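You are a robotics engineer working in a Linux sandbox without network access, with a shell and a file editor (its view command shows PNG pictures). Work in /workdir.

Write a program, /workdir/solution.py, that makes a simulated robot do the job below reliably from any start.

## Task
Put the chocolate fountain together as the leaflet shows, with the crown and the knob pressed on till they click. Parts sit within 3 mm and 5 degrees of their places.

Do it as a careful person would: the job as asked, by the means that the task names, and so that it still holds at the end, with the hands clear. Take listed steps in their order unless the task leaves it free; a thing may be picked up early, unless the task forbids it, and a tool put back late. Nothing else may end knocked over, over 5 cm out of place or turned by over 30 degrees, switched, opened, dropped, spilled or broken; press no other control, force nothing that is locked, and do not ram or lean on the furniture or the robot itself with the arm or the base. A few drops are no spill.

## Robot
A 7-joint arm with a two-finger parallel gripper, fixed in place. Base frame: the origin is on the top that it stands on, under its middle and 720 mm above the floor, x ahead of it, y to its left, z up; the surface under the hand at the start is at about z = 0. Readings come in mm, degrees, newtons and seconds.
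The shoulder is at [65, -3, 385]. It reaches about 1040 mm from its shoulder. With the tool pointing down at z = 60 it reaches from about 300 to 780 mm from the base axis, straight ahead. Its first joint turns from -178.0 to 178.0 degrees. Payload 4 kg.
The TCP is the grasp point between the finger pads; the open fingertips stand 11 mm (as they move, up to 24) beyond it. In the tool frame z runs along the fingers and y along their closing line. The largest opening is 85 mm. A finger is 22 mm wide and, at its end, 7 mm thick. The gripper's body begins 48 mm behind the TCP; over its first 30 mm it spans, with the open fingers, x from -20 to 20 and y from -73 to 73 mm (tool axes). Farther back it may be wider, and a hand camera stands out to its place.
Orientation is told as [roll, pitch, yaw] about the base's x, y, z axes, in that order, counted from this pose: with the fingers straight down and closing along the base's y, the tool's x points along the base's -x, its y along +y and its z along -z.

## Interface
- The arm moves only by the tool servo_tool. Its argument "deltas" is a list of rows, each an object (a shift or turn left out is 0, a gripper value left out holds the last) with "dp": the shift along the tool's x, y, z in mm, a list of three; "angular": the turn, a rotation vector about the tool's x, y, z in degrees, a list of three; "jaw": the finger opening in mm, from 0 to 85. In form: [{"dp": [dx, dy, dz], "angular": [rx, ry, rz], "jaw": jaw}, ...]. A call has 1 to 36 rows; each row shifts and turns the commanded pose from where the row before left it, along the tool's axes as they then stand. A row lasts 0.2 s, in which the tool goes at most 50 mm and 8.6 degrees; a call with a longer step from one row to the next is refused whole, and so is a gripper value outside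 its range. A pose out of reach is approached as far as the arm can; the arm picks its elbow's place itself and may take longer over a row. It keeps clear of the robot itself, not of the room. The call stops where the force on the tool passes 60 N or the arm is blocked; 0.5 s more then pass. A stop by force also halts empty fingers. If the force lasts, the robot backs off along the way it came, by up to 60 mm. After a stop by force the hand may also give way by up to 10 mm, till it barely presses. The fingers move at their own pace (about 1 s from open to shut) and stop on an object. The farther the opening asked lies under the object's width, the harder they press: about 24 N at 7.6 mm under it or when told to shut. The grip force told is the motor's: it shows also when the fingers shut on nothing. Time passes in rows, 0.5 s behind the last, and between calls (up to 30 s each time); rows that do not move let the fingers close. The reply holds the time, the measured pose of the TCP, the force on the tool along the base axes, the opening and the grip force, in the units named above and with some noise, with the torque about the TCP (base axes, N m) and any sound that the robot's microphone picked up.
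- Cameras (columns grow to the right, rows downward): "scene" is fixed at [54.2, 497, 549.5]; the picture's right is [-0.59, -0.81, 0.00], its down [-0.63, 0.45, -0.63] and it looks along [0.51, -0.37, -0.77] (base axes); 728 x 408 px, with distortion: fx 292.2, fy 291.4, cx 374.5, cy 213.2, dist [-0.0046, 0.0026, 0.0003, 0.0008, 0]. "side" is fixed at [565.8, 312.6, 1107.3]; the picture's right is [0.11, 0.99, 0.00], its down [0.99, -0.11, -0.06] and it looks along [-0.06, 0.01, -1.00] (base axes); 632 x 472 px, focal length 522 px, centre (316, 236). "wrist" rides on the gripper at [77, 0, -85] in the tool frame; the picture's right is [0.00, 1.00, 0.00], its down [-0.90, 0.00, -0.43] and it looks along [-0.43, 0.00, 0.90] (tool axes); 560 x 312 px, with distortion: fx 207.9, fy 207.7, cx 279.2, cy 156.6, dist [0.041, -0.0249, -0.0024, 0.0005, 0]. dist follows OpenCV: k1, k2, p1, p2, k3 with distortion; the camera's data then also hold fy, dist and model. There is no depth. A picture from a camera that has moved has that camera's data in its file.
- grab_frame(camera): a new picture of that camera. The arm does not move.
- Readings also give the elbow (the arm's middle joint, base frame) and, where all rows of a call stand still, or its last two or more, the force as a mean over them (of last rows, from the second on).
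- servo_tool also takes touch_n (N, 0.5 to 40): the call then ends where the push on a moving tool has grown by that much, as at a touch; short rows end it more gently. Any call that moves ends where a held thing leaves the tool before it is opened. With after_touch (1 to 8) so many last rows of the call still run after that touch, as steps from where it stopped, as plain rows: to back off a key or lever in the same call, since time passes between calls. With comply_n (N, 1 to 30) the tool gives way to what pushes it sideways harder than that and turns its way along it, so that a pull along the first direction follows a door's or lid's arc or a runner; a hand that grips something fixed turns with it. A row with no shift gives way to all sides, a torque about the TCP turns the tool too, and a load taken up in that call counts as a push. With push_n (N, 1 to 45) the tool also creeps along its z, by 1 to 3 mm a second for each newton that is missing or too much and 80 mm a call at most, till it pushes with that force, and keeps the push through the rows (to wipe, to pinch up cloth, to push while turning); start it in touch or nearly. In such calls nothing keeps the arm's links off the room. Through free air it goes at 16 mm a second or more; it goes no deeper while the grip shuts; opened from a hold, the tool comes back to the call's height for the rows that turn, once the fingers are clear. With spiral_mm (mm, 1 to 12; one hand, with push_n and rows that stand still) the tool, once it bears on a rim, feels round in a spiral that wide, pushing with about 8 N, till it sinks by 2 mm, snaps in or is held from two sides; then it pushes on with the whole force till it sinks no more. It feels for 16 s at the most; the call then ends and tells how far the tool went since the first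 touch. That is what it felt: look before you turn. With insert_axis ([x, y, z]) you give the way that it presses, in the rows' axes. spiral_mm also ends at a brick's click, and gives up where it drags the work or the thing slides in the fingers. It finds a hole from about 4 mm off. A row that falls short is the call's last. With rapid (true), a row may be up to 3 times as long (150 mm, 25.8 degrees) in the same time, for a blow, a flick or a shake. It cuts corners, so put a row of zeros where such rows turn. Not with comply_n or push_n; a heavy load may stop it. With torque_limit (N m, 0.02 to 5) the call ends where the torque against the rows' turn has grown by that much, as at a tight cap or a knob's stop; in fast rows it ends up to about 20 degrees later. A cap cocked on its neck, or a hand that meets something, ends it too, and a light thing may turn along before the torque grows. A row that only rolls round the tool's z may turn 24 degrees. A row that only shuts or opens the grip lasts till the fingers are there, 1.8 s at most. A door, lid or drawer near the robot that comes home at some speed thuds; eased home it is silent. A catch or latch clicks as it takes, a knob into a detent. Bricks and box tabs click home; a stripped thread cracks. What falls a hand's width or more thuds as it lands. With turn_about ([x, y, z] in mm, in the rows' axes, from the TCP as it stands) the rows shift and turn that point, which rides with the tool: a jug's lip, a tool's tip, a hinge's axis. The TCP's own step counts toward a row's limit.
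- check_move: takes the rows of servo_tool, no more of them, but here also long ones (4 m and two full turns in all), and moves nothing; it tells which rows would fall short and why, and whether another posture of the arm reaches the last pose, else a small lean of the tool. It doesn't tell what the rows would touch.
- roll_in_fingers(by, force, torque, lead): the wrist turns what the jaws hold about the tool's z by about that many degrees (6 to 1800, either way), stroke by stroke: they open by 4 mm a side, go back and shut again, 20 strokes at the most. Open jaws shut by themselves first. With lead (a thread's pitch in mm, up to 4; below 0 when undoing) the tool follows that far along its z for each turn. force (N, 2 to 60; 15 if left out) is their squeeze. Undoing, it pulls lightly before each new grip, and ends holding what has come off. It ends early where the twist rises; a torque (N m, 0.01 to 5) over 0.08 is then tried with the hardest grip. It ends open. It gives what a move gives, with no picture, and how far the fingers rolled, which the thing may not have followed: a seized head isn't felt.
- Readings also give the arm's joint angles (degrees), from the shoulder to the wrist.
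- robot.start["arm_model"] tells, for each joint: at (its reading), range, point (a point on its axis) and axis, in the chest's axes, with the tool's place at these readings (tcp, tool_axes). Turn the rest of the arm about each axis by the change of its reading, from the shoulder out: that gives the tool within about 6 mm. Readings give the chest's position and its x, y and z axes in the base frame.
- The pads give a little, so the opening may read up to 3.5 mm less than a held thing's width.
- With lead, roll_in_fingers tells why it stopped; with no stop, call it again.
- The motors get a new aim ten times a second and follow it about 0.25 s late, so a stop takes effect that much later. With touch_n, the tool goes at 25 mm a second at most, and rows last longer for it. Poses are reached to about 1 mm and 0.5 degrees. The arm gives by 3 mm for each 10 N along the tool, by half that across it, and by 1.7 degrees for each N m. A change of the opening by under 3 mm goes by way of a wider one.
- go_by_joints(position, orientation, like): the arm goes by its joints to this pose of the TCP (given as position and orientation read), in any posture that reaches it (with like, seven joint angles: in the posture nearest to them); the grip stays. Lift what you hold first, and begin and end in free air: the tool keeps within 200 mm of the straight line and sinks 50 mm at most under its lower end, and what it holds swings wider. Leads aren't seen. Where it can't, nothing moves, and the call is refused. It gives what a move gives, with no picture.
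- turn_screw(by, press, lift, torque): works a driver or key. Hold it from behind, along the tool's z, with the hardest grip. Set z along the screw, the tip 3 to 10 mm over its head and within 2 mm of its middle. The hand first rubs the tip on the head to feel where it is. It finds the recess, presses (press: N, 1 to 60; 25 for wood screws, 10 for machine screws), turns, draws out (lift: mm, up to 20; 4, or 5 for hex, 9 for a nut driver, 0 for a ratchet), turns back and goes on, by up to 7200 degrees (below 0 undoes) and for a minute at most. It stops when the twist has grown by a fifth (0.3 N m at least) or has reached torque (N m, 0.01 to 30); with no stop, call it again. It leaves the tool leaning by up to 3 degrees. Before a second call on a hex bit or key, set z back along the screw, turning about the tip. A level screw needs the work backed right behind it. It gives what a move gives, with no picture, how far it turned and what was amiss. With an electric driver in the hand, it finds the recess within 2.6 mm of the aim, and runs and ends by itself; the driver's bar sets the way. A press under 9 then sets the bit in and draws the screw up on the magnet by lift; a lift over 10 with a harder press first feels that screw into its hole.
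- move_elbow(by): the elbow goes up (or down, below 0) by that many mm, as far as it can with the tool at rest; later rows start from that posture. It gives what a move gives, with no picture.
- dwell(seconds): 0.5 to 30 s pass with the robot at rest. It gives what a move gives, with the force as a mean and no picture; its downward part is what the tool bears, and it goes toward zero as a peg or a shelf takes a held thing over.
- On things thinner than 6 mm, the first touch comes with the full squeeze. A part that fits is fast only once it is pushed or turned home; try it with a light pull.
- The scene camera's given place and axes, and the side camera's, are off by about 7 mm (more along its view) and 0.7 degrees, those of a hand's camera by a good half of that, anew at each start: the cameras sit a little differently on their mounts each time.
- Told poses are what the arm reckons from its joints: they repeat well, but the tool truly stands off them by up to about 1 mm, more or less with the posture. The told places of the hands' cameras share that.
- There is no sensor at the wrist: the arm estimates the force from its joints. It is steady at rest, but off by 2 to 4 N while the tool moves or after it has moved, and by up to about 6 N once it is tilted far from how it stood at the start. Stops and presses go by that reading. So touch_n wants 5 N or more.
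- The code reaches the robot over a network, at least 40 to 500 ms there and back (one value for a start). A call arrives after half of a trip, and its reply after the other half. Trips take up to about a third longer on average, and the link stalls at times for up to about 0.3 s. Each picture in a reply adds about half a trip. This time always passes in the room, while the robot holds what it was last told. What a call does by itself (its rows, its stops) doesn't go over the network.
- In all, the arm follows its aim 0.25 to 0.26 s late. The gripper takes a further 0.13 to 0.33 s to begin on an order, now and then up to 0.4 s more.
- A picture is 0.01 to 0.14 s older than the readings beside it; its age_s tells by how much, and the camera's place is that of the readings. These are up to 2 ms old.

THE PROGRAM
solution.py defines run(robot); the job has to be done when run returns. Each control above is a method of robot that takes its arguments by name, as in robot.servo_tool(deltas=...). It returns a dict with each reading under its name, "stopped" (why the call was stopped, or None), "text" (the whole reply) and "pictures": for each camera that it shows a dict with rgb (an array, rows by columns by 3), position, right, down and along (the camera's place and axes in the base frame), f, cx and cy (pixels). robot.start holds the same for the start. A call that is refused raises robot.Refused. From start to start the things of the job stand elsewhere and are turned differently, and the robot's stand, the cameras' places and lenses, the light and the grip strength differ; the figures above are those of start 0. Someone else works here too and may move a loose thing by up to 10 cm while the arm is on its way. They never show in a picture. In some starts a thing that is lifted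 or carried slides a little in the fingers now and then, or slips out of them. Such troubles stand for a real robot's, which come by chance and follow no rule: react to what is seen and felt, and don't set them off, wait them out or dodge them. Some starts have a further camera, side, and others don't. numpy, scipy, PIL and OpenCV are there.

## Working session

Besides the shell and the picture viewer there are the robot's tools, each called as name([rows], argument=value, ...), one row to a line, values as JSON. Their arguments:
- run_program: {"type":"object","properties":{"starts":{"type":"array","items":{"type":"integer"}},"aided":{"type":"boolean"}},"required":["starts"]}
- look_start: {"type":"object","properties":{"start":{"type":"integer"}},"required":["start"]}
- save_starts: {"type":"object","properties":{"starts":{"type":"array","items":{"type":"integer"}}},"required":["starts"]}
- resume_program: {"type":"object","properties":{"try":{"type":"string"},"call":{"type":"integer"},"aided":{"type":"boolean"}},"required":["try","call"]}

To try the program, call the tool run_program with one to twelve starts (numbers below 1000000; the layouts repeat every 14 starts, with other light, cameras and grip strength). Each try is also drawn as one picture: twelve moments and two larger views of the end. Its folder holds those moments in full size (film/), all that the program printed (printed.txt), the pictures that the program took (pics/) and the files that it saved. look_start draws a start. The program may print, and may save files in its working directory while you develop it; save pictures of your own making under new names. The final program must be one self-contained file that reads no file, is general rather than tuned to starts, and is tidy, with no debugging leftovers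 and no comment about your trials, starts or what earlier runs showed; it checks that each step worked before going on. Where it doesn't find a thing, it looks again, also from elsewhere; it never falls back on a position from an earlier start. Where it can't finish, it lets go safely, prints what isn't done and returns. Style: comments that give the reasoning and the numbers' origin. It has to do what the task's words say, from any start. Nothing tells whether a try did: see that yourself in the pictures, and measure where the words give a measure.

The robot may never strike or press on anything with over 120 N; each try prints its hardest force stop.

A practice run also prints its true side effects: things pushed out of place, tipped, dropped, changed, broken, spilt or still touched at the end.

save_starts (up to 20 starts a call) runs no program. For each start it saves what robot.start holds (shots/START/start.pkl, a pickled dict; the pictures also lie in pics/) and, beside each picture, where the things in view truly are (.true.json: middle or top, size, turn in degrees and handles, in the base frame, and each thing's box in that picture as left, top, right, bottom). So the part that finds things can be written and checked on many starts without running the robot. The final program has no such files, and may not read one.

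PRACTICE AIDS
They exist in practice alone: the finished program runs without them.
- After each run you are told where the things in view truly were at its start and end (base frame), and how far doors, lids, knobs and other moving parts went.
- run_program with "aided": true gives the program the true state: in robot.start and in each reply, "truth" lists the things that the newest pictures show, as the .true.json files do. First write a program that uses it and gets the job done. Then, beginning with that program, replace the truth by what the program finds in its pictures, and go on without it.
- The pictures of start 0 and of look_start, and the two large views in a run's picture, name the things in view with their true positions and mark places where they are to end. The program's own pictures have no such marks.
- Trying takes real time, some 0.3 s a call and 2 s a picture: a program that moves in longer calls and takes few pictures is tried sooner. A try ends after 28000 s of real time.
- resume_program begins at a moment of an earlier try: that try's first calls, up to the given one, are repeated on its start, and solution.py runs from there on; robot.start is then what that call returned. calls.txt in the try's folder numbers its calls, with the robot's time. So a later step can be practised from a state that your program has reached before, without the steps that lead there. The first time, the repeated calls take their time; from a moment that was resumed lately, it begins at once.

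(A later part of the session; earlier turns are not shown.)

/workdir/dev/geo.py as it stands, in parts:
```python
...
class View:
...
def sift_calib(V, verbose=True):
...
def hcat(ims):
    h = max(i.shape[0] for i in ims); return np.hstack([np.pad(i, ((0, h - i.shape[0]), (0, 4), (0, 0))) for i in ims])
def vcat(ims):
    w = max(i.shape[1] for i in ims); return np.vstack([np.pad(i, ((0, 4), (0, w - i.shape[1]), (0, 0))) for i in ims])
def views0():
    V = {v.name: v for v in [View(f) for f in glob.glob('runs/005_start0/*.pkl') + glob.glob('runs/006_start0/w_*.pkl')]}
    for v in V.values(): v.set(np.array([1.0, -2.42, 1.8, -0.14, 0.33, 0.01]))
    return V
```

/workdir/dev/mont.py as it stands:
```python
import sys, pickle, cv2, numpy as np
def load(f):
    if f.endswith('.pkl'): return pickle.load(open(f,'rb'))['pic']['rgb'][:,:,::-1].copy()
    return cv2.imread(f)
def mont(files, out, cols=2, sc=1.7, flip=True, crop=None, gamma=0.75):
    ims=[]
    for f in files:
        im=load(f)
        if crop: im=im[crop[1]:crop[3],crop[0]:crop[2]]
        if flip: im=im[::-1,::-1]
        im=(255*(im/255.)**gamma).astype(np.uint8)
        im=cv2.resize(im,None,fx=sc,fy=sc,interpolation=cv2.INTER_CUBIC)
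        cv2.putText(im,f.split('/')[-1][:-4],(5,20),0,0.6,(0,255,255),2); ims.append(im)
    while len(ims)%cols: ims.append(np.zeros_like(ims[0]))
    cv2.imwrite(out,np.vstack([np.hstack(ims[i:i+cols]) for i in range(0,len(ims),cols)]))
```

View /workdir/v/a.png

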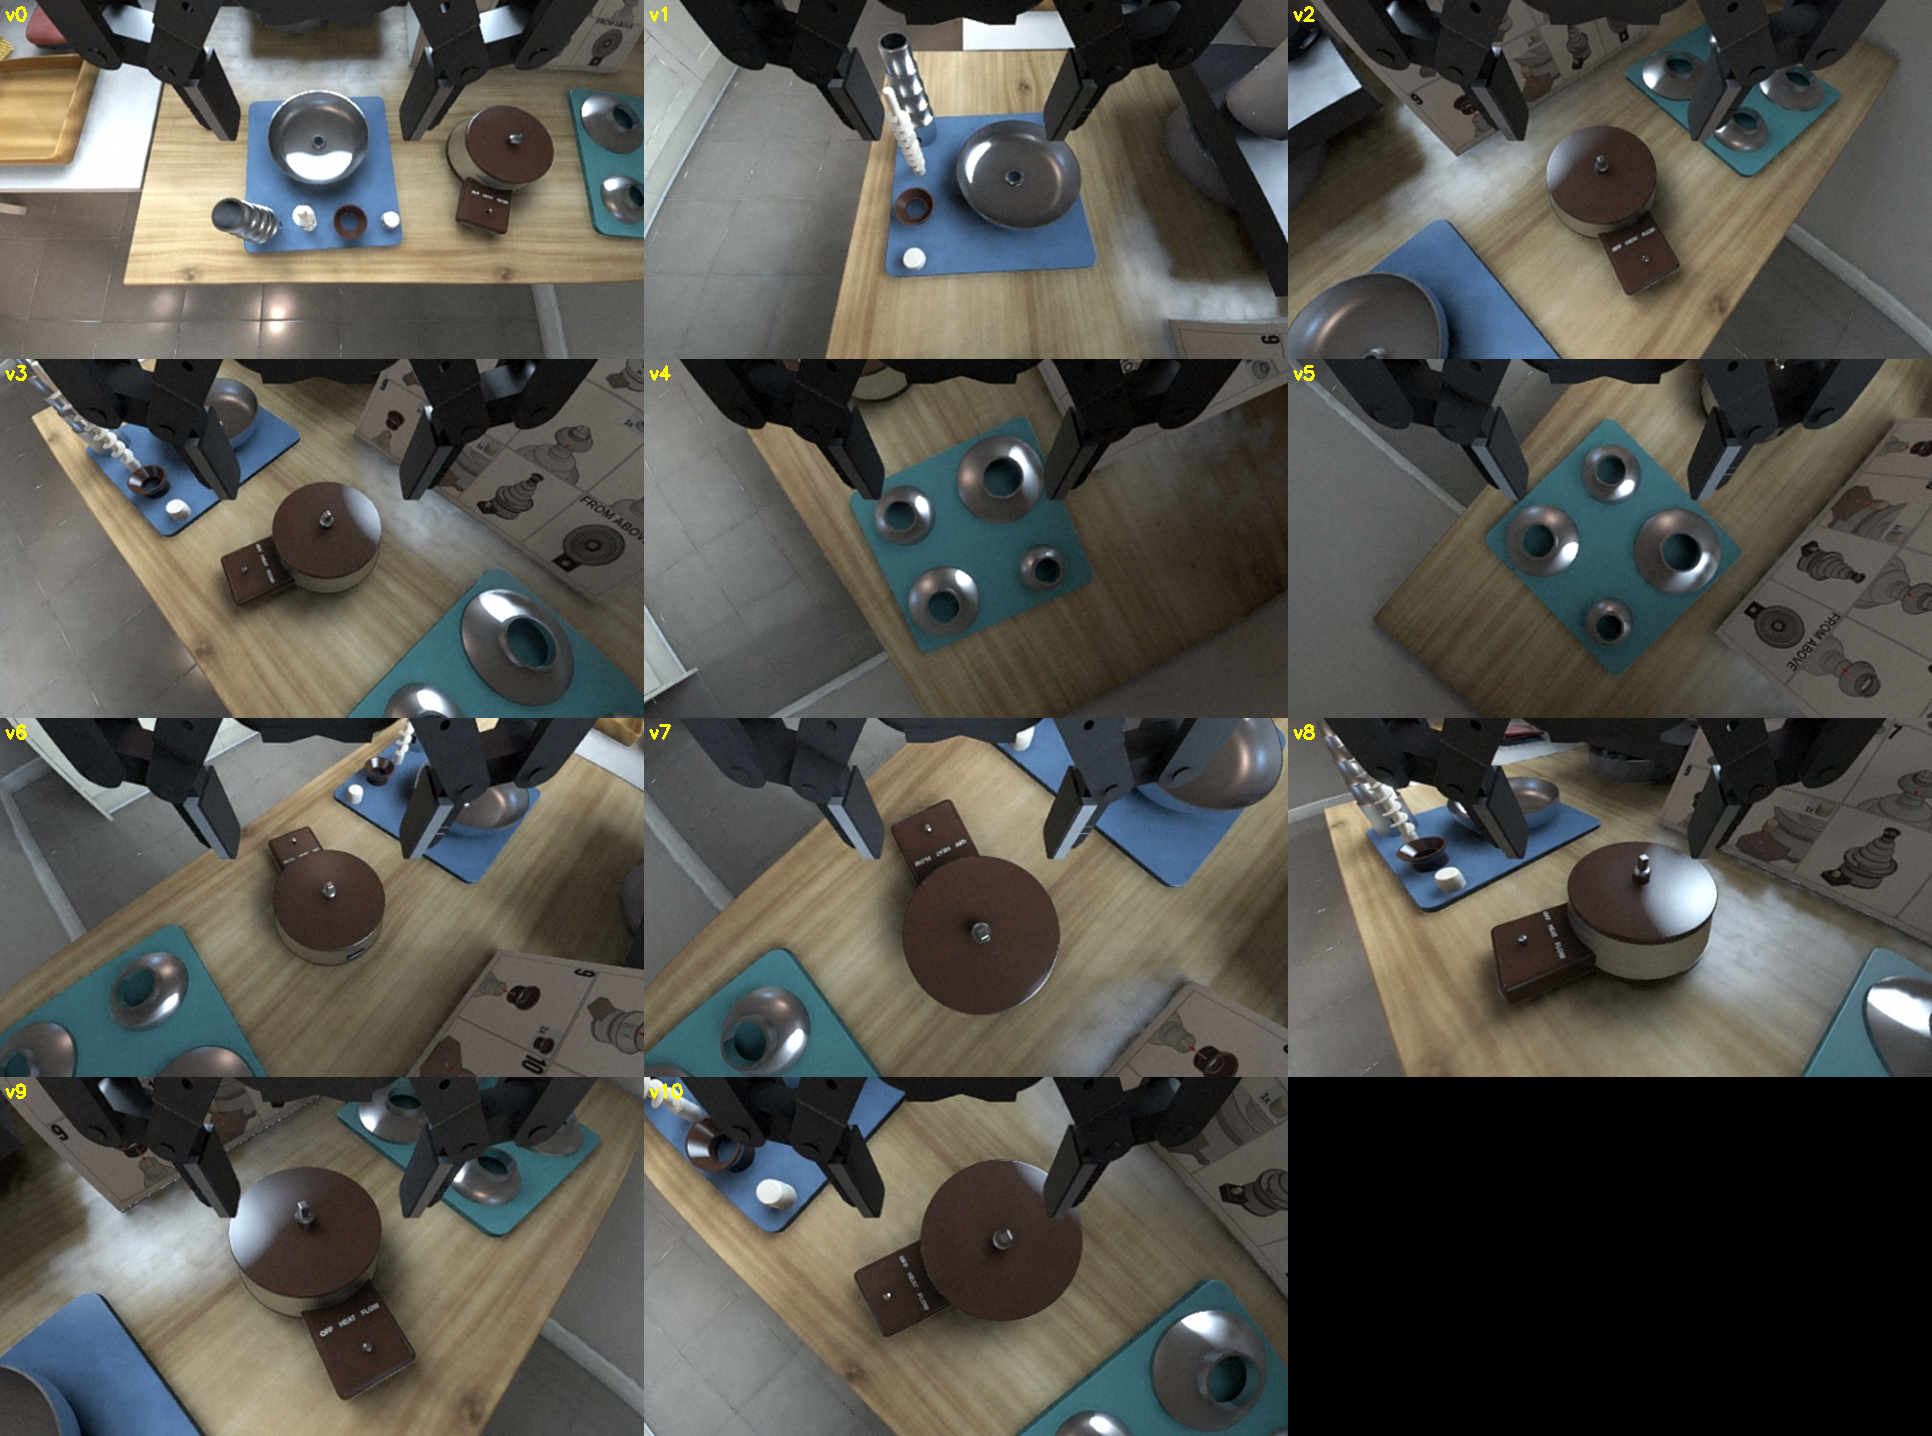

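View /workdir/v/b.png

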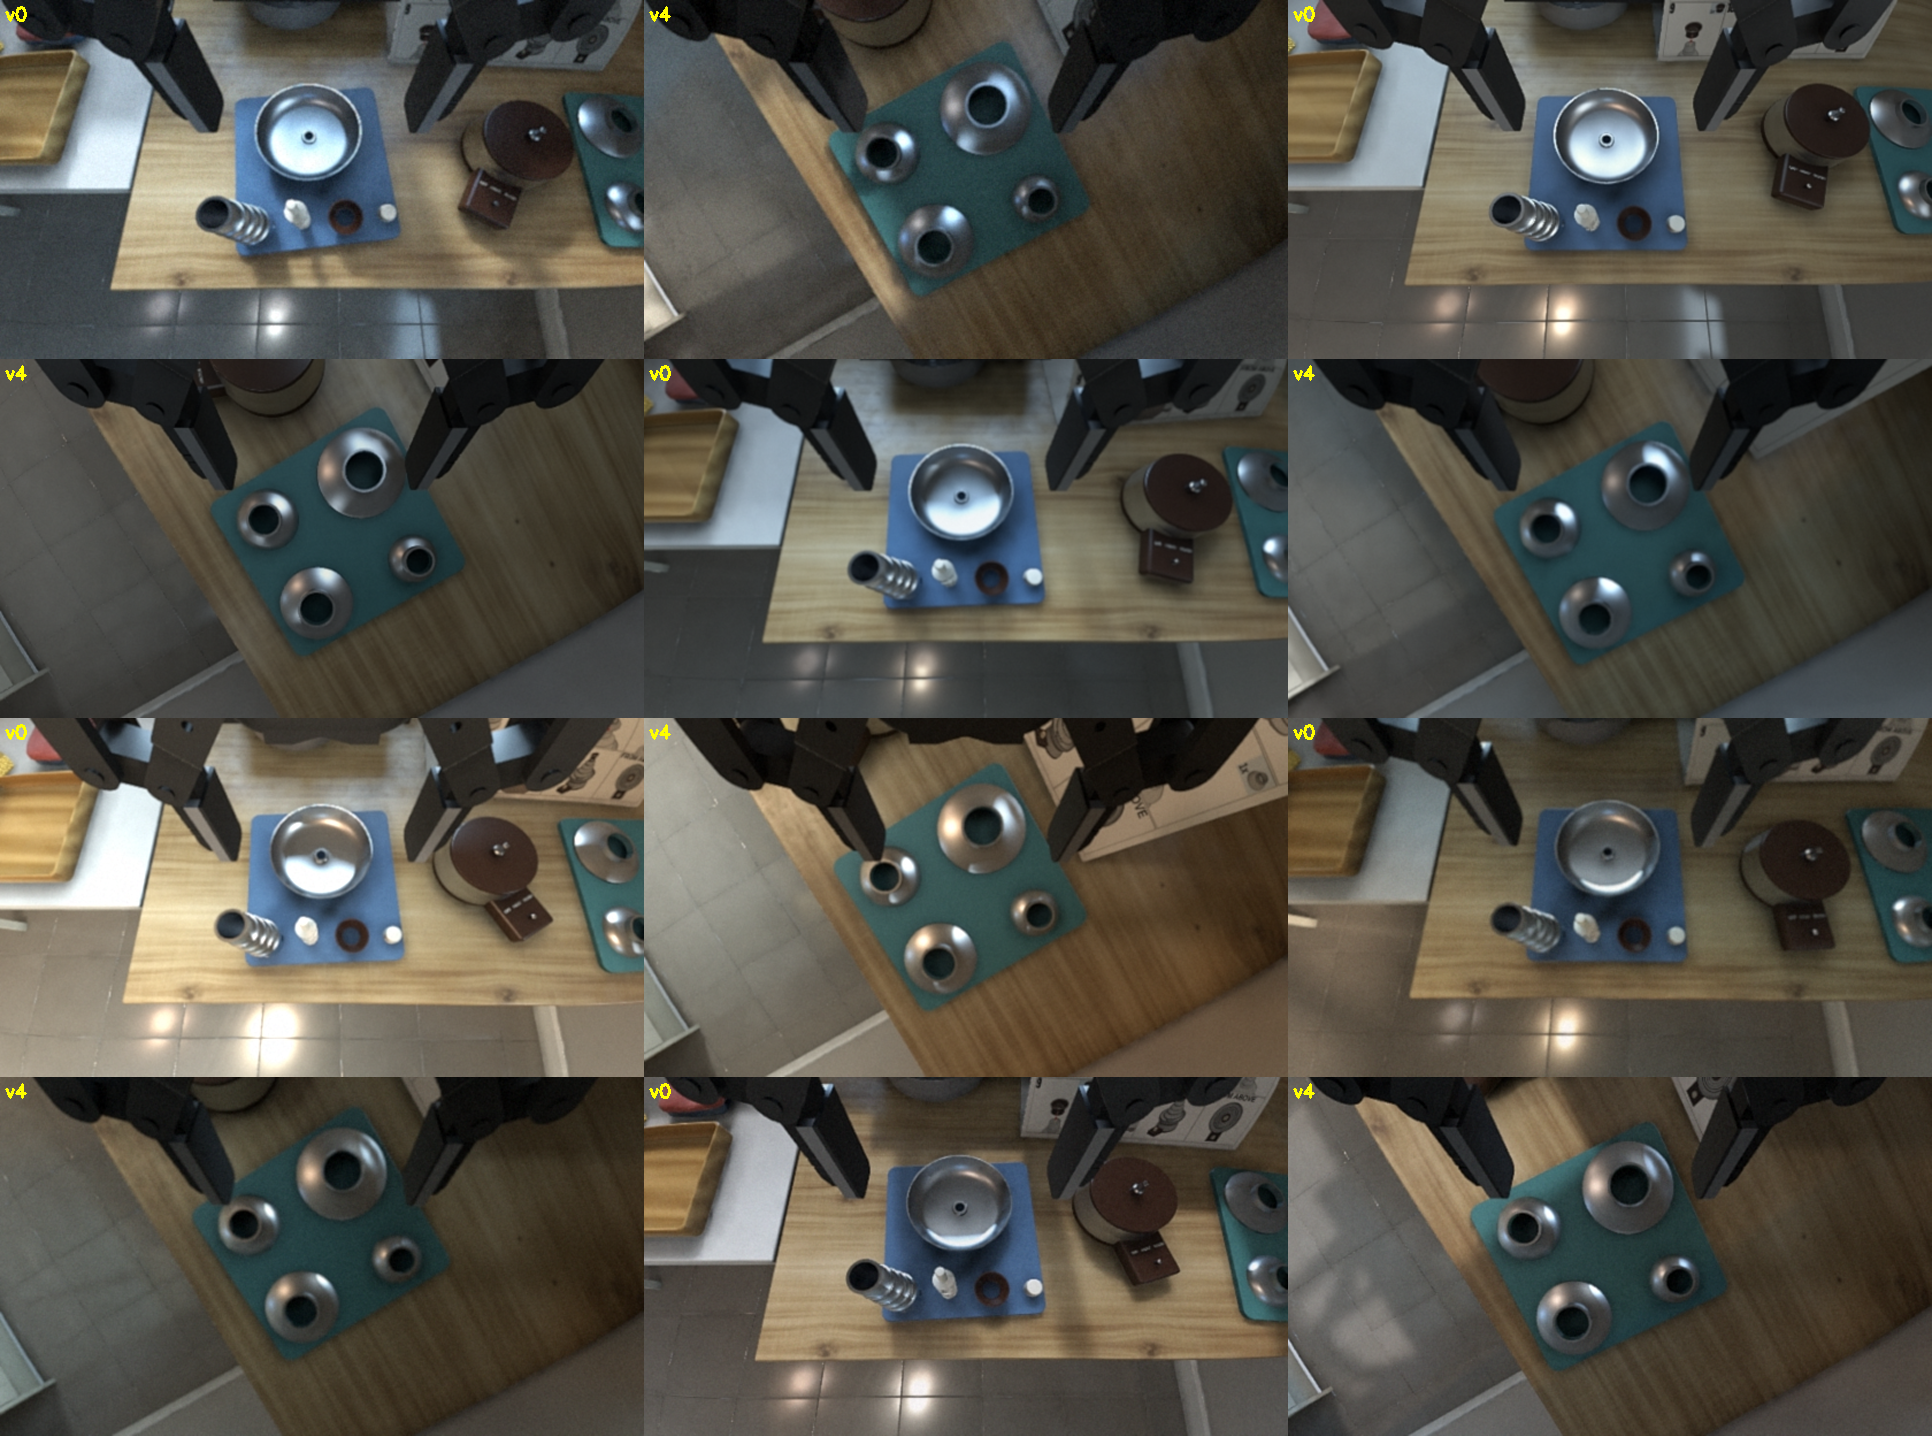

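```bash
cd /workdir; cat > dev/t1.py <<'E'
import sys,time; sys.path.insert(0,'dev')
from geo import *
E={}
for s in (2,4,5,6,7,8,9,10,11,12,13,17):
    V=[View(f'runs/009_start{s}/v{i}.pkl') for i in range(11)]
    t=time.time(); print(s,end=' '); E[s]=sift_calib(V); 
    print('   first7',end=' '); sift_calib(V[:7])
pickle.dump(E,open('dev/E.pkl','wb'))
E
python3 dev/t1.py
```

```text
2 n 549 med 0.33113332156625885 e [-1.57  0.59 -6.57 -0.32  0.12 -0.01] sd [0.19 0.26 0.52 0.05 0.03 0.03]
   first7 n 179 med 0.3113322553243528 e [-1.   -0.06 -5.68 -0.36  0.05 -0.04] sd [0.5  0.63 0.82 0.09 0.07 0.04]
4 n 524 med 0.36831009959836153 e [-3.51 -1.11  8.54 -0.64 -0.17 -0.1 ] sd [0.17 0.25 0.68 0.05 0.03 0.04]
   first7 n 162 med 0.31531573859338374 e [-2.99 -0.38  8.18 -0.62 -0.23 -0.03] sd [0.31 0.66 1.48 0.08 0.05 0.05]
5 n 501 med 0.2952538035117076 e [ 0.94 -2.48  0.48 -0.15 -0.34  0.14] sd [0.21 0.25 0.45 0.04 0.03 0.03]
   first7 n 230 med 0.27735664336153665 e [ 1.01 -3.51  3.53 -0.26 -0.36  0.12] sd [0.31 0.41 0.93 0.05 0.04 0.04]
6 n 758 med 0.27605423174259414 e [-2.3  -1.28  0.5   0.01 -0.08  0.08] sd [0.13 0.21 0.33 0.04 0.02 0.02]
   first7 n 240 med 0.3196961882644792 e [-2.05 -2.27  1.03 -0.15 -0.12  0.1 ] sd [0.35 0.56 0.71 0.08 0.05 0.03]
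7 n 575 med 0.3345423118819072 e [-0.33  2.57 -4.39 -0.17  0.28 -0.23] sd [0.18 0.23 0.55 0.04 0.03 0.03]
   first7 n 207 med 0.33340400737206544 e [-0.76  1.41 -3.42 -0.32  0.32 -0.24] sd [0.22 0.35 0.8  0.04 0.04 0.04]
8 n 508 med 0.36321937224520784 e [-3.1  -2.18  0.13  0.43  0.36 -0.33] sd [0.22 0.27 0.59 0.05 0.04 0.04]
   first7 n 133 med 0.29973676821344214 e [-1.93 -2.01 -1.81  0.42  0.23 -0.3 ] sd [0.53 0.58 2.48 0.07 0.07 0.07]
9 n 831 med 0.35670527678716896 e [-2.16 -4.61  5.46  0.04 -0.57  0.18] sd [0.17 0.2  0.38 0.03 0.02 0.02]
   first7 n 364 med 0.30987022061837 e [-2.   -3.61  5.25  0.09 -0.61  0.2 ] sd [0.23 0.27 0.58 0.04 0.03 0.03]
10 n 549 med 0.35194793195609075 e [ 1.15  0.44 -4.43 -0.31 -0.09  0.02] sd [0.17 0.19 0.61 0.04 0.03 0.03]
   first7 n 159 med 0.35032864885883586 e [ 1.3   0.19 -3.14 -0.31 -0.11 -0.  ] sd [0.4  0.26 1.12 0.04 0.06 0.07]
11 n 728 med 0.22926104129523803 e [ 5.56  4.82  2.87  0.04 -0.32  0.15] sd [0.18 0.28 0.47 0.04 0.03 0.03]
   first7 n 368 med 0.15670802973183273 e [ 5.64  4.04  4.81 -0.04 -0.34  0.18] sd [0.3  0.45 0.87 0.07 0.05 0.04]
12 n 680 med 0.3773681109353427 e [-2.19  2.87 -4.06 -0.23  0.23 -0.13] sd [0.16 0.22 0.48 0.04 0.03 0.03]
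   first7 n 201 med 0.3571914460245482 e [-1.33  4.   -3.74 -0.16  0.15 -0.11] sd [0.45 0.41 1.02 0.05 0.06 0.04]
13 n 799 med 0.28529015843385974 e [-5.49 -2.07 -0.53  0.08 -0.26 -0.41] sd [0.18 0.2  0.44 0.03 0.03 0.02]
   first7 n 330 med 0.2520488574906632 e [-5.82 -2.87 -0.13  0.06 -0.24 -0.4 ] sd [0.28 0.42 0.75 0.06 0.04 0.03]
17 n 469 med 0.3361732828715913 e [-1.68  0.9   5.91  0.26  0.57 -0.09] sd [0.16 0.24 0.64 0.04 0.03 0.04]
   first7 n 163 med 0.3342053712679633 e [-1.02  1.77  3.57  0.32  0.48 -0.04] sd [0.42 0.61 1.57 0.07 0.06 0.06]
```

```bash
cd /workdir; python3 -c "
import sys; sys.path.insert(0,'dev')
from mont import mont
mont([f'runs/007_start0/{p}_{k}.pkl' for p in ('basin','auger','tower','t0') for k in ('pre','up','over')],'v/a.png',cols=3,sc=1.15,flip=True,gamma=0.9)
mont([f'runs/007_start0/{p}_{k}.pkl' for p in ('t1','t3','crown','knob') for k in ('pre','up','over')],'v/b.png',cols=3,sc=1.15,flip=True,gamma=0.9)
"
```

```text
(no output)
```

View /workdir/v/a.png

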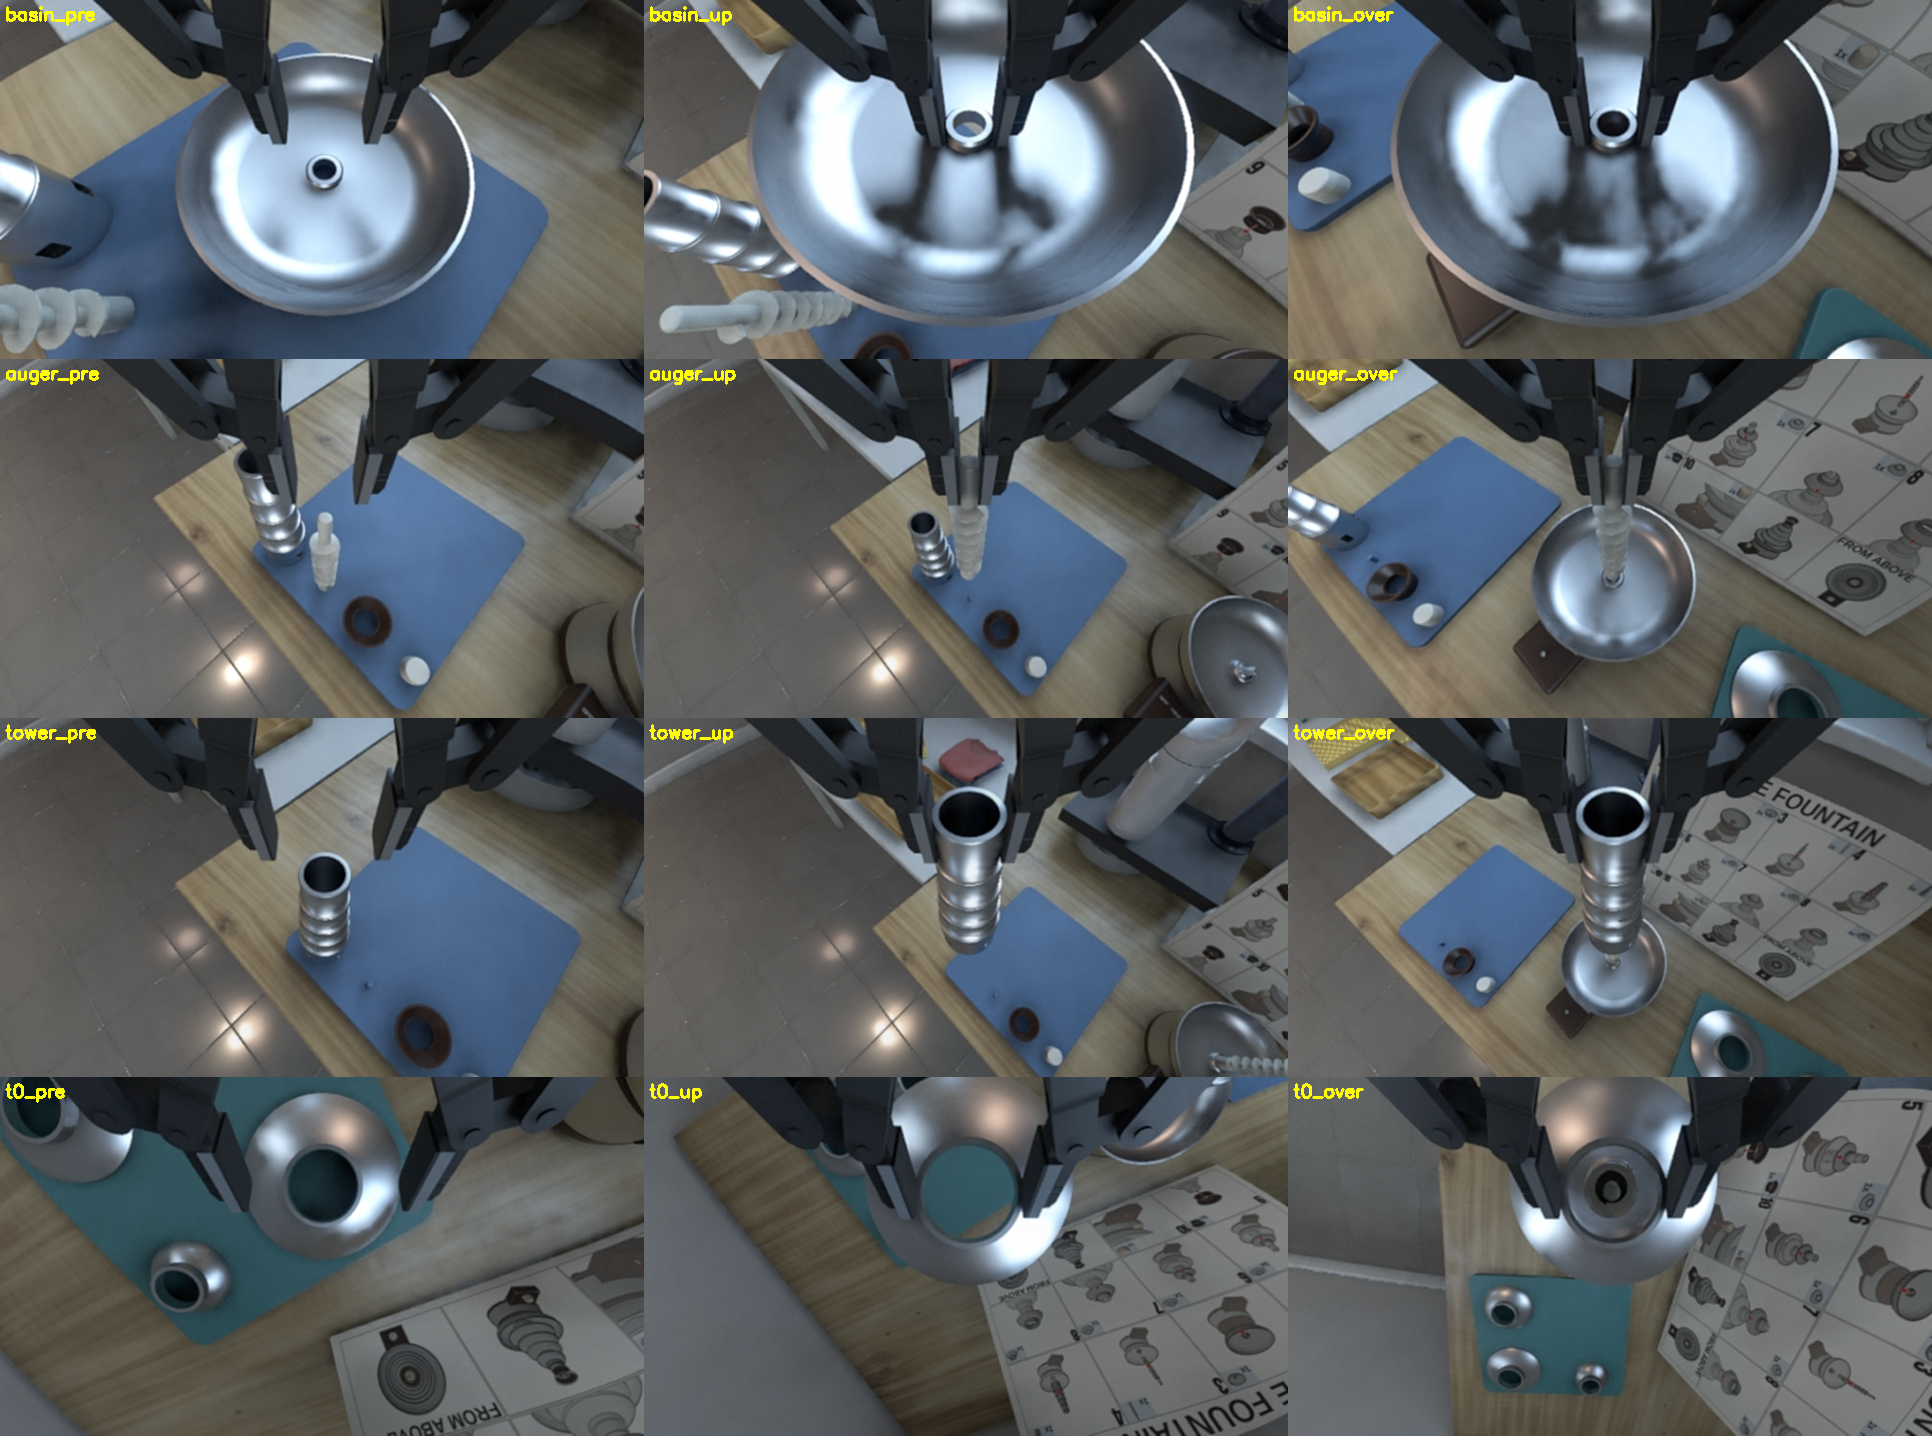

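View /workdir/v/b.png

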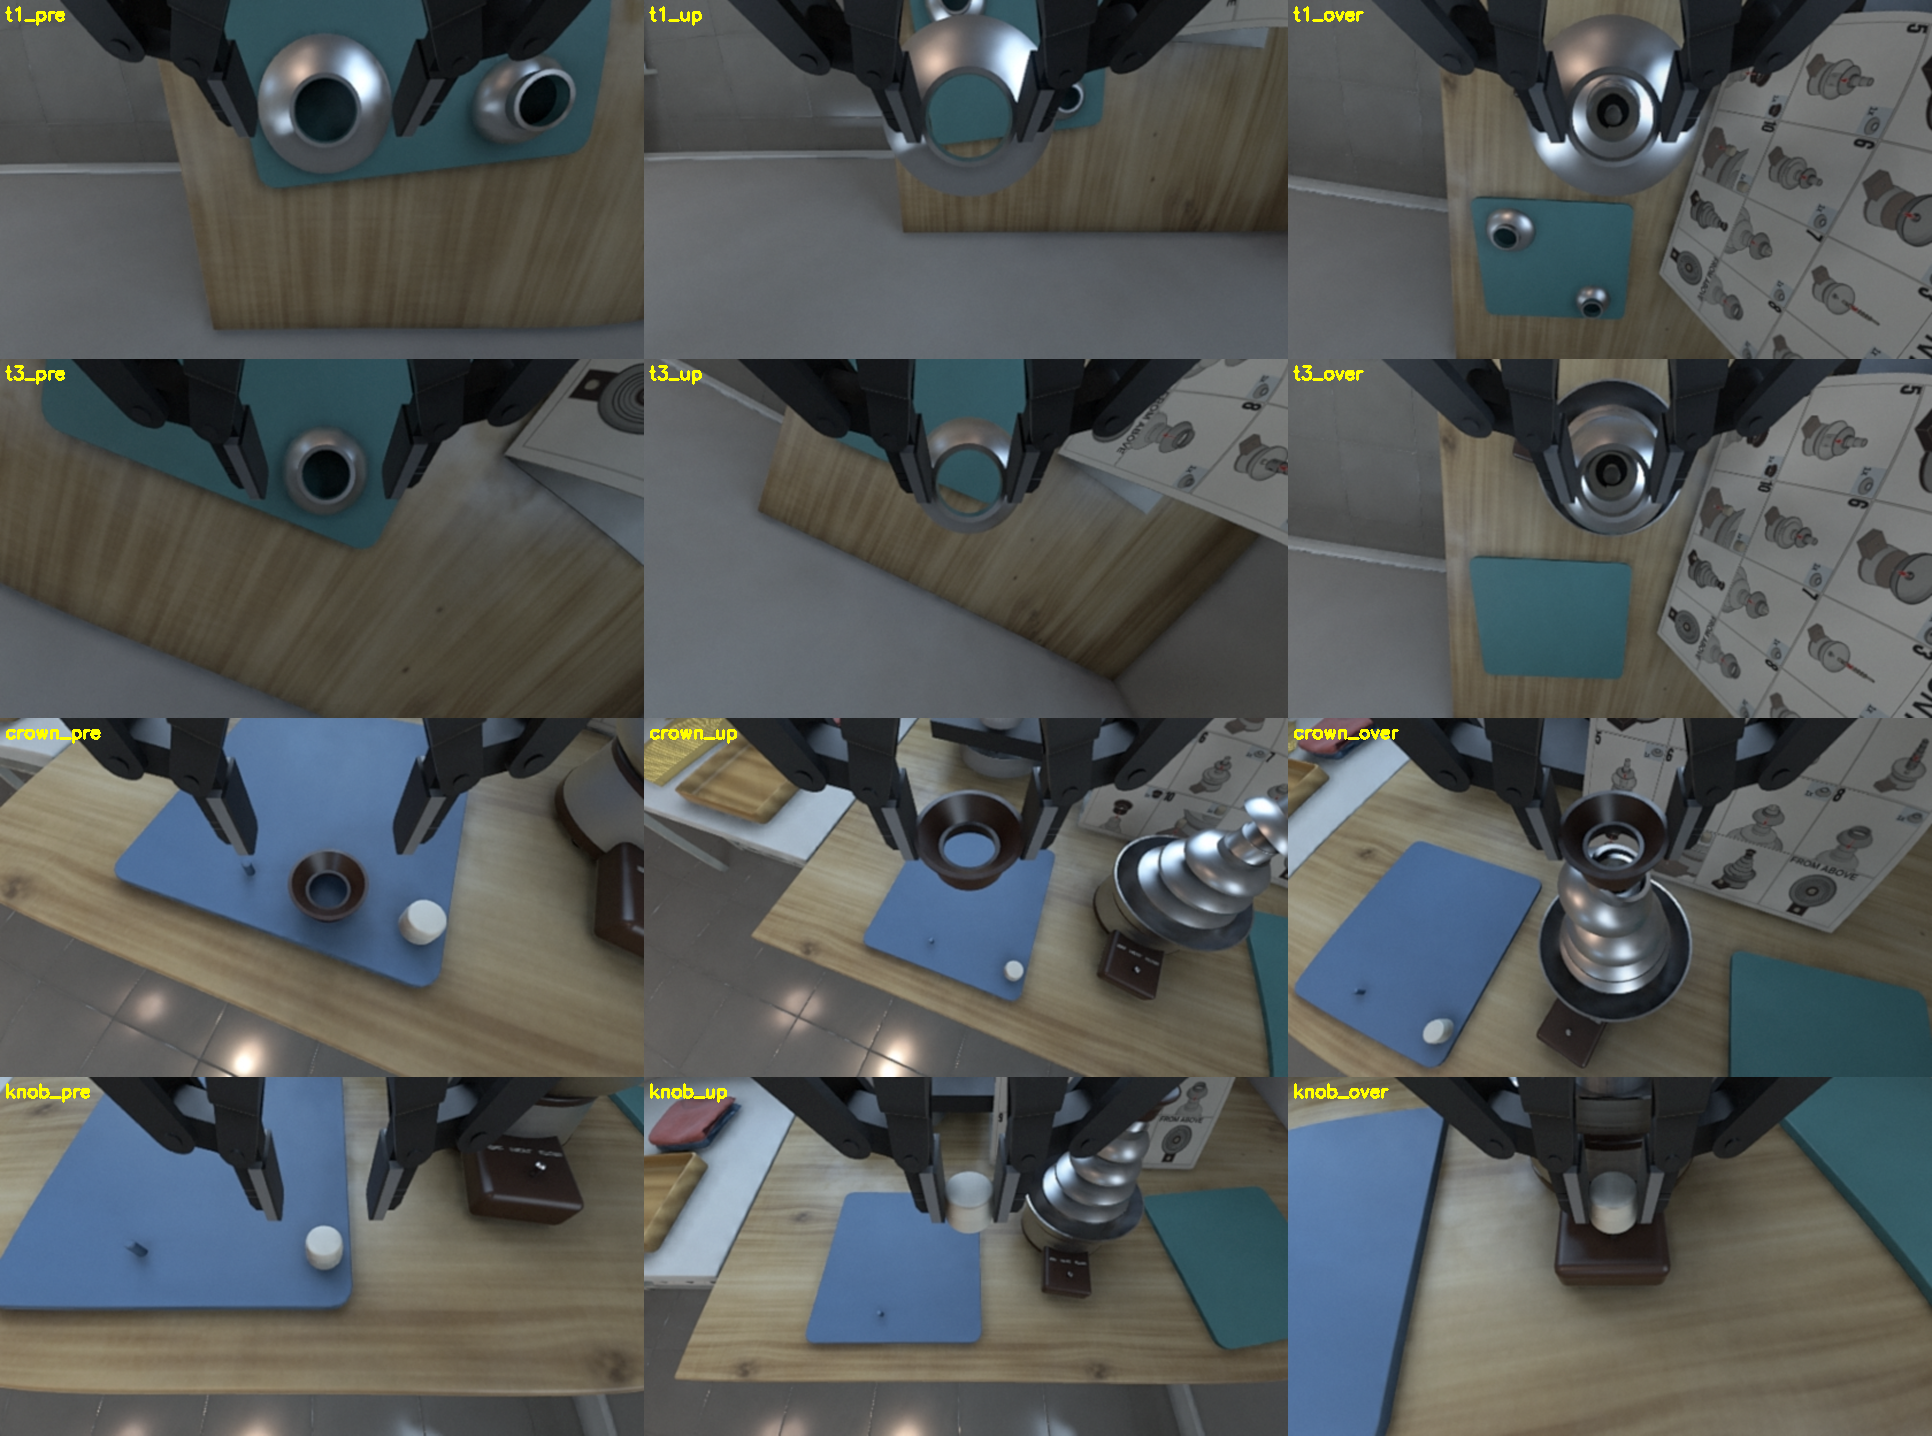

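```bash
cd /workdir; ls runs/005_start0/*.pkl runs/006_start0/*.pkl | xargs -n1 basename | tr '\n' ' '; python3 - <<'E'
import sys; sys.path.insert(0,'dev')
from geo import *
V=views0()
for k,v in sorted(V.items()): print(k, v.c.round(0), v.M[:,2].round(2), v.d.get('w'))
import json
for t in json.load(open(glob.glob('shots/0/pics/*side.true.json')[0])) : print(t)
E
ls runs/008_start1 | head -40
```

```text
basin0.pkl crown0.pkl knob0.pkl knob1.pkl large0.pkl large1.pkl largest0.pkl shaft0.pkl shaft1.pkl shaft2.pkl side0.pkl side1.pkl small0.pkl small1.pkl smallest0.pkl spindle0.pkl spindle1.pkl top0.pkl top1.pkl top2.pkl hand0.pkl hand1.pkl hand2.pkl hand3.pkl hand4.pkl hand5.pkl handtop0.pkl handtop1.pkl handtop2.pkl handtop3.pkl handtop4.pkl handtop5.pkl w_c0.pkl w_c1.pkl w_c10.pkl w_c2.pkl w_c3.pkl w_c4.pkl w_c5.pkl w_c6.pkl w_c7.pkl w_c8.pkl w_c9.pkl w_m0.pkl w_m1.pkl w_m2.pkl w_m3.pkl w_m4.pkl w_m5.pkl w_m6.pkl w_m7.pkl w_t0.pkl w_t1.pkl w_t2.pkl w_t3.pkl w_t4.pkl w_t5.pkl basin0 [370. 134. 186.] [ 0.01 -0.43 -0.9 ] None
crown0 [590. 118. 170.] [-0.43 -0.01 -0.9 ] None
knob0 [581. 165. 149.] [-0.43 -0.02 -0.9 ] None
knob1 [638. 166.  99.] [-0.82 -0.02 -0.57] None
large0 [481. 641. 277.] [-0.43 -0.01 -0.9 ] None
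large1 [482. 641. 275.] [-0.43 -0.   -0.9 ] None
largest0 [419. 572. 170.] [-0.43 -0.01 -0.9 ] None
shaft0 [413. 337. 201.] [-0.43 -0.02 -0.9 ] None
shaft1 [486. 338. 144.] [-0.87 -0.01 -0.49] None
shaft2 [352. 335. 225.] [-0.01 -0.   -1.  ] None
side0 [682.   0. 216.] [-0.91 -0.02 -0.41] None
side1 [685.   2. 208.] [-0.91 -0.02 -0.41] None
small0 [566. 581. 171.] [-0.43 -0.01 -0.9 ] None
small1 [575. 580. 164.] [-0.49 -0.01 -0.87] None
smallest0 [456. 661. 226.] [-0.44 -0.   -0.9 ] None
spindle0 [540. 320. 201.] [-0.43 -0.01 -0.9 ] None
spindle1 [587. 322. 139.] [-0.77 -0.02 -0.64] None
top0 [580.  -2. 303.] [-0.43 -0.01 -0.9 ] None
top1 [519.  -3. 318.] [-0.01 -0.01 -1.  ] None
top2 [668.  -1. 219.] [-0.91 -0.02 -0.42] None
w_c0 [347. 228. 291.] [ 0.    0.44 -0.9 ] None
w_c1 [348. 267. 209.] [-0.01  0.43 -0.9 ] None
w_c10 [320. 337. 335.] [ 0.1   0.01 -1.  ] None
w_c2 [361. 323. 235.] [-0.07  0.06 -1.  ] None
w_c3 [469. 335. 185.] [-0.71 -0.   -0.7 ] None
w_c4 [441. 427. 336.] [-0.3 -0.3 -0.9] None
w_c5 [401. 388. 219.] [-0.3  -0.31 -0.9 ] None
w_c6 [349. 355. 235.] [ 0.01 -0.09 -1.  ] None
w_c7 [349. 477. 162.] [ 0.01 -0.82 -0.57] None
w_c8 [295. 390. 219.] [ 0.31 -0.3  -0.9 ] None
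w_c9 [275. 339. 220.] [ 0.42  0.   -0.91] None
w_m0 [516.  63. 303.] [ 0.   -0.43 -0.9 ] None
w_m1 [518. -36. 319.] [ 0.   -0.01 -1.  ] None
w_m2 [518. -40. 318.] [-0.01 -0.   -1.  ] None
w_m3 [513. -68. 303.] [-0.01  0.43 -0.9 ] None
w_m4 [366.  84. 215.] [ 0.76 -0.43 -0.49] None
w_m5 [516. 271. 114.] [ 0.   -0.87 -0.49] None
w_m6 [371. 216.  98.] [ 0.   -0.91 -0.41] None
w_m7 [370. 122. 157.] [ 0.01 -0.44 -0.9 ] None
w_t0 [346. 646. 172.] [ 0.   -0.42 -0.91] None
w_t1 [345. 684. 222.] [ 0.   -0.67 -0.74] None
w_t2 [347. 684. 225.] [ 0.01 -0.67 -0.75] None
w_t3 [345. 685. 224.] [ 0.02 -0.67 -0.74] None
w_t4 [336. 690. 220.] [ 0.14 -0.67 -0.73] None
w_t5 [250. 584. 102.] [ 0.43  0.76 -0.49] None
time_s
things
calls.txt
film
film.png
over.pkl
pics
pre.pkl
printed.txt
s0.pkl
solution.py
```

```bash
cd /workdir; cat > dev/t2.py <<'E'
import sys; sys.path.insert(0,'dev')
from geo import *
e=np.array([1.0,-2.42,1.8,-0.14,0.33,0.01])
def crop(f,x0,y0,x1,y1,s=5,g=0.7):
    v=View(f); im=v.rgb[::-1,::-1,::-1][y0:y1,x0:x1]
    im=(255*(im/255.)**g).astype(np.uint8)
    return cv2.resize(im,None,fx=s,fy=s,interpolation=cv2.INTER_CUBIC)
R='runs/007_start0/'
cv2.imwrite('v/a.png',vcat([hcat([crop(R+'tower_at.pkl',220,50,340,210,4),crop(R+'t1_at.pkl',195,0,365,170,4),crop(R+'crown_at.pkl',210,50,350,180,5)]),
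 hcat([crop(R+'basin_in.pkl',240,60,320,160,6),crop(R+'auger_done.pkl',230,110,330,260,4),crop(R+'knob_at.pkl',240,70,320,160,6),crop(R+'auger_at.pkl',240,70,320,210,4)])]))
E
python3 dev/t2.py
```

```text
(no output)
```

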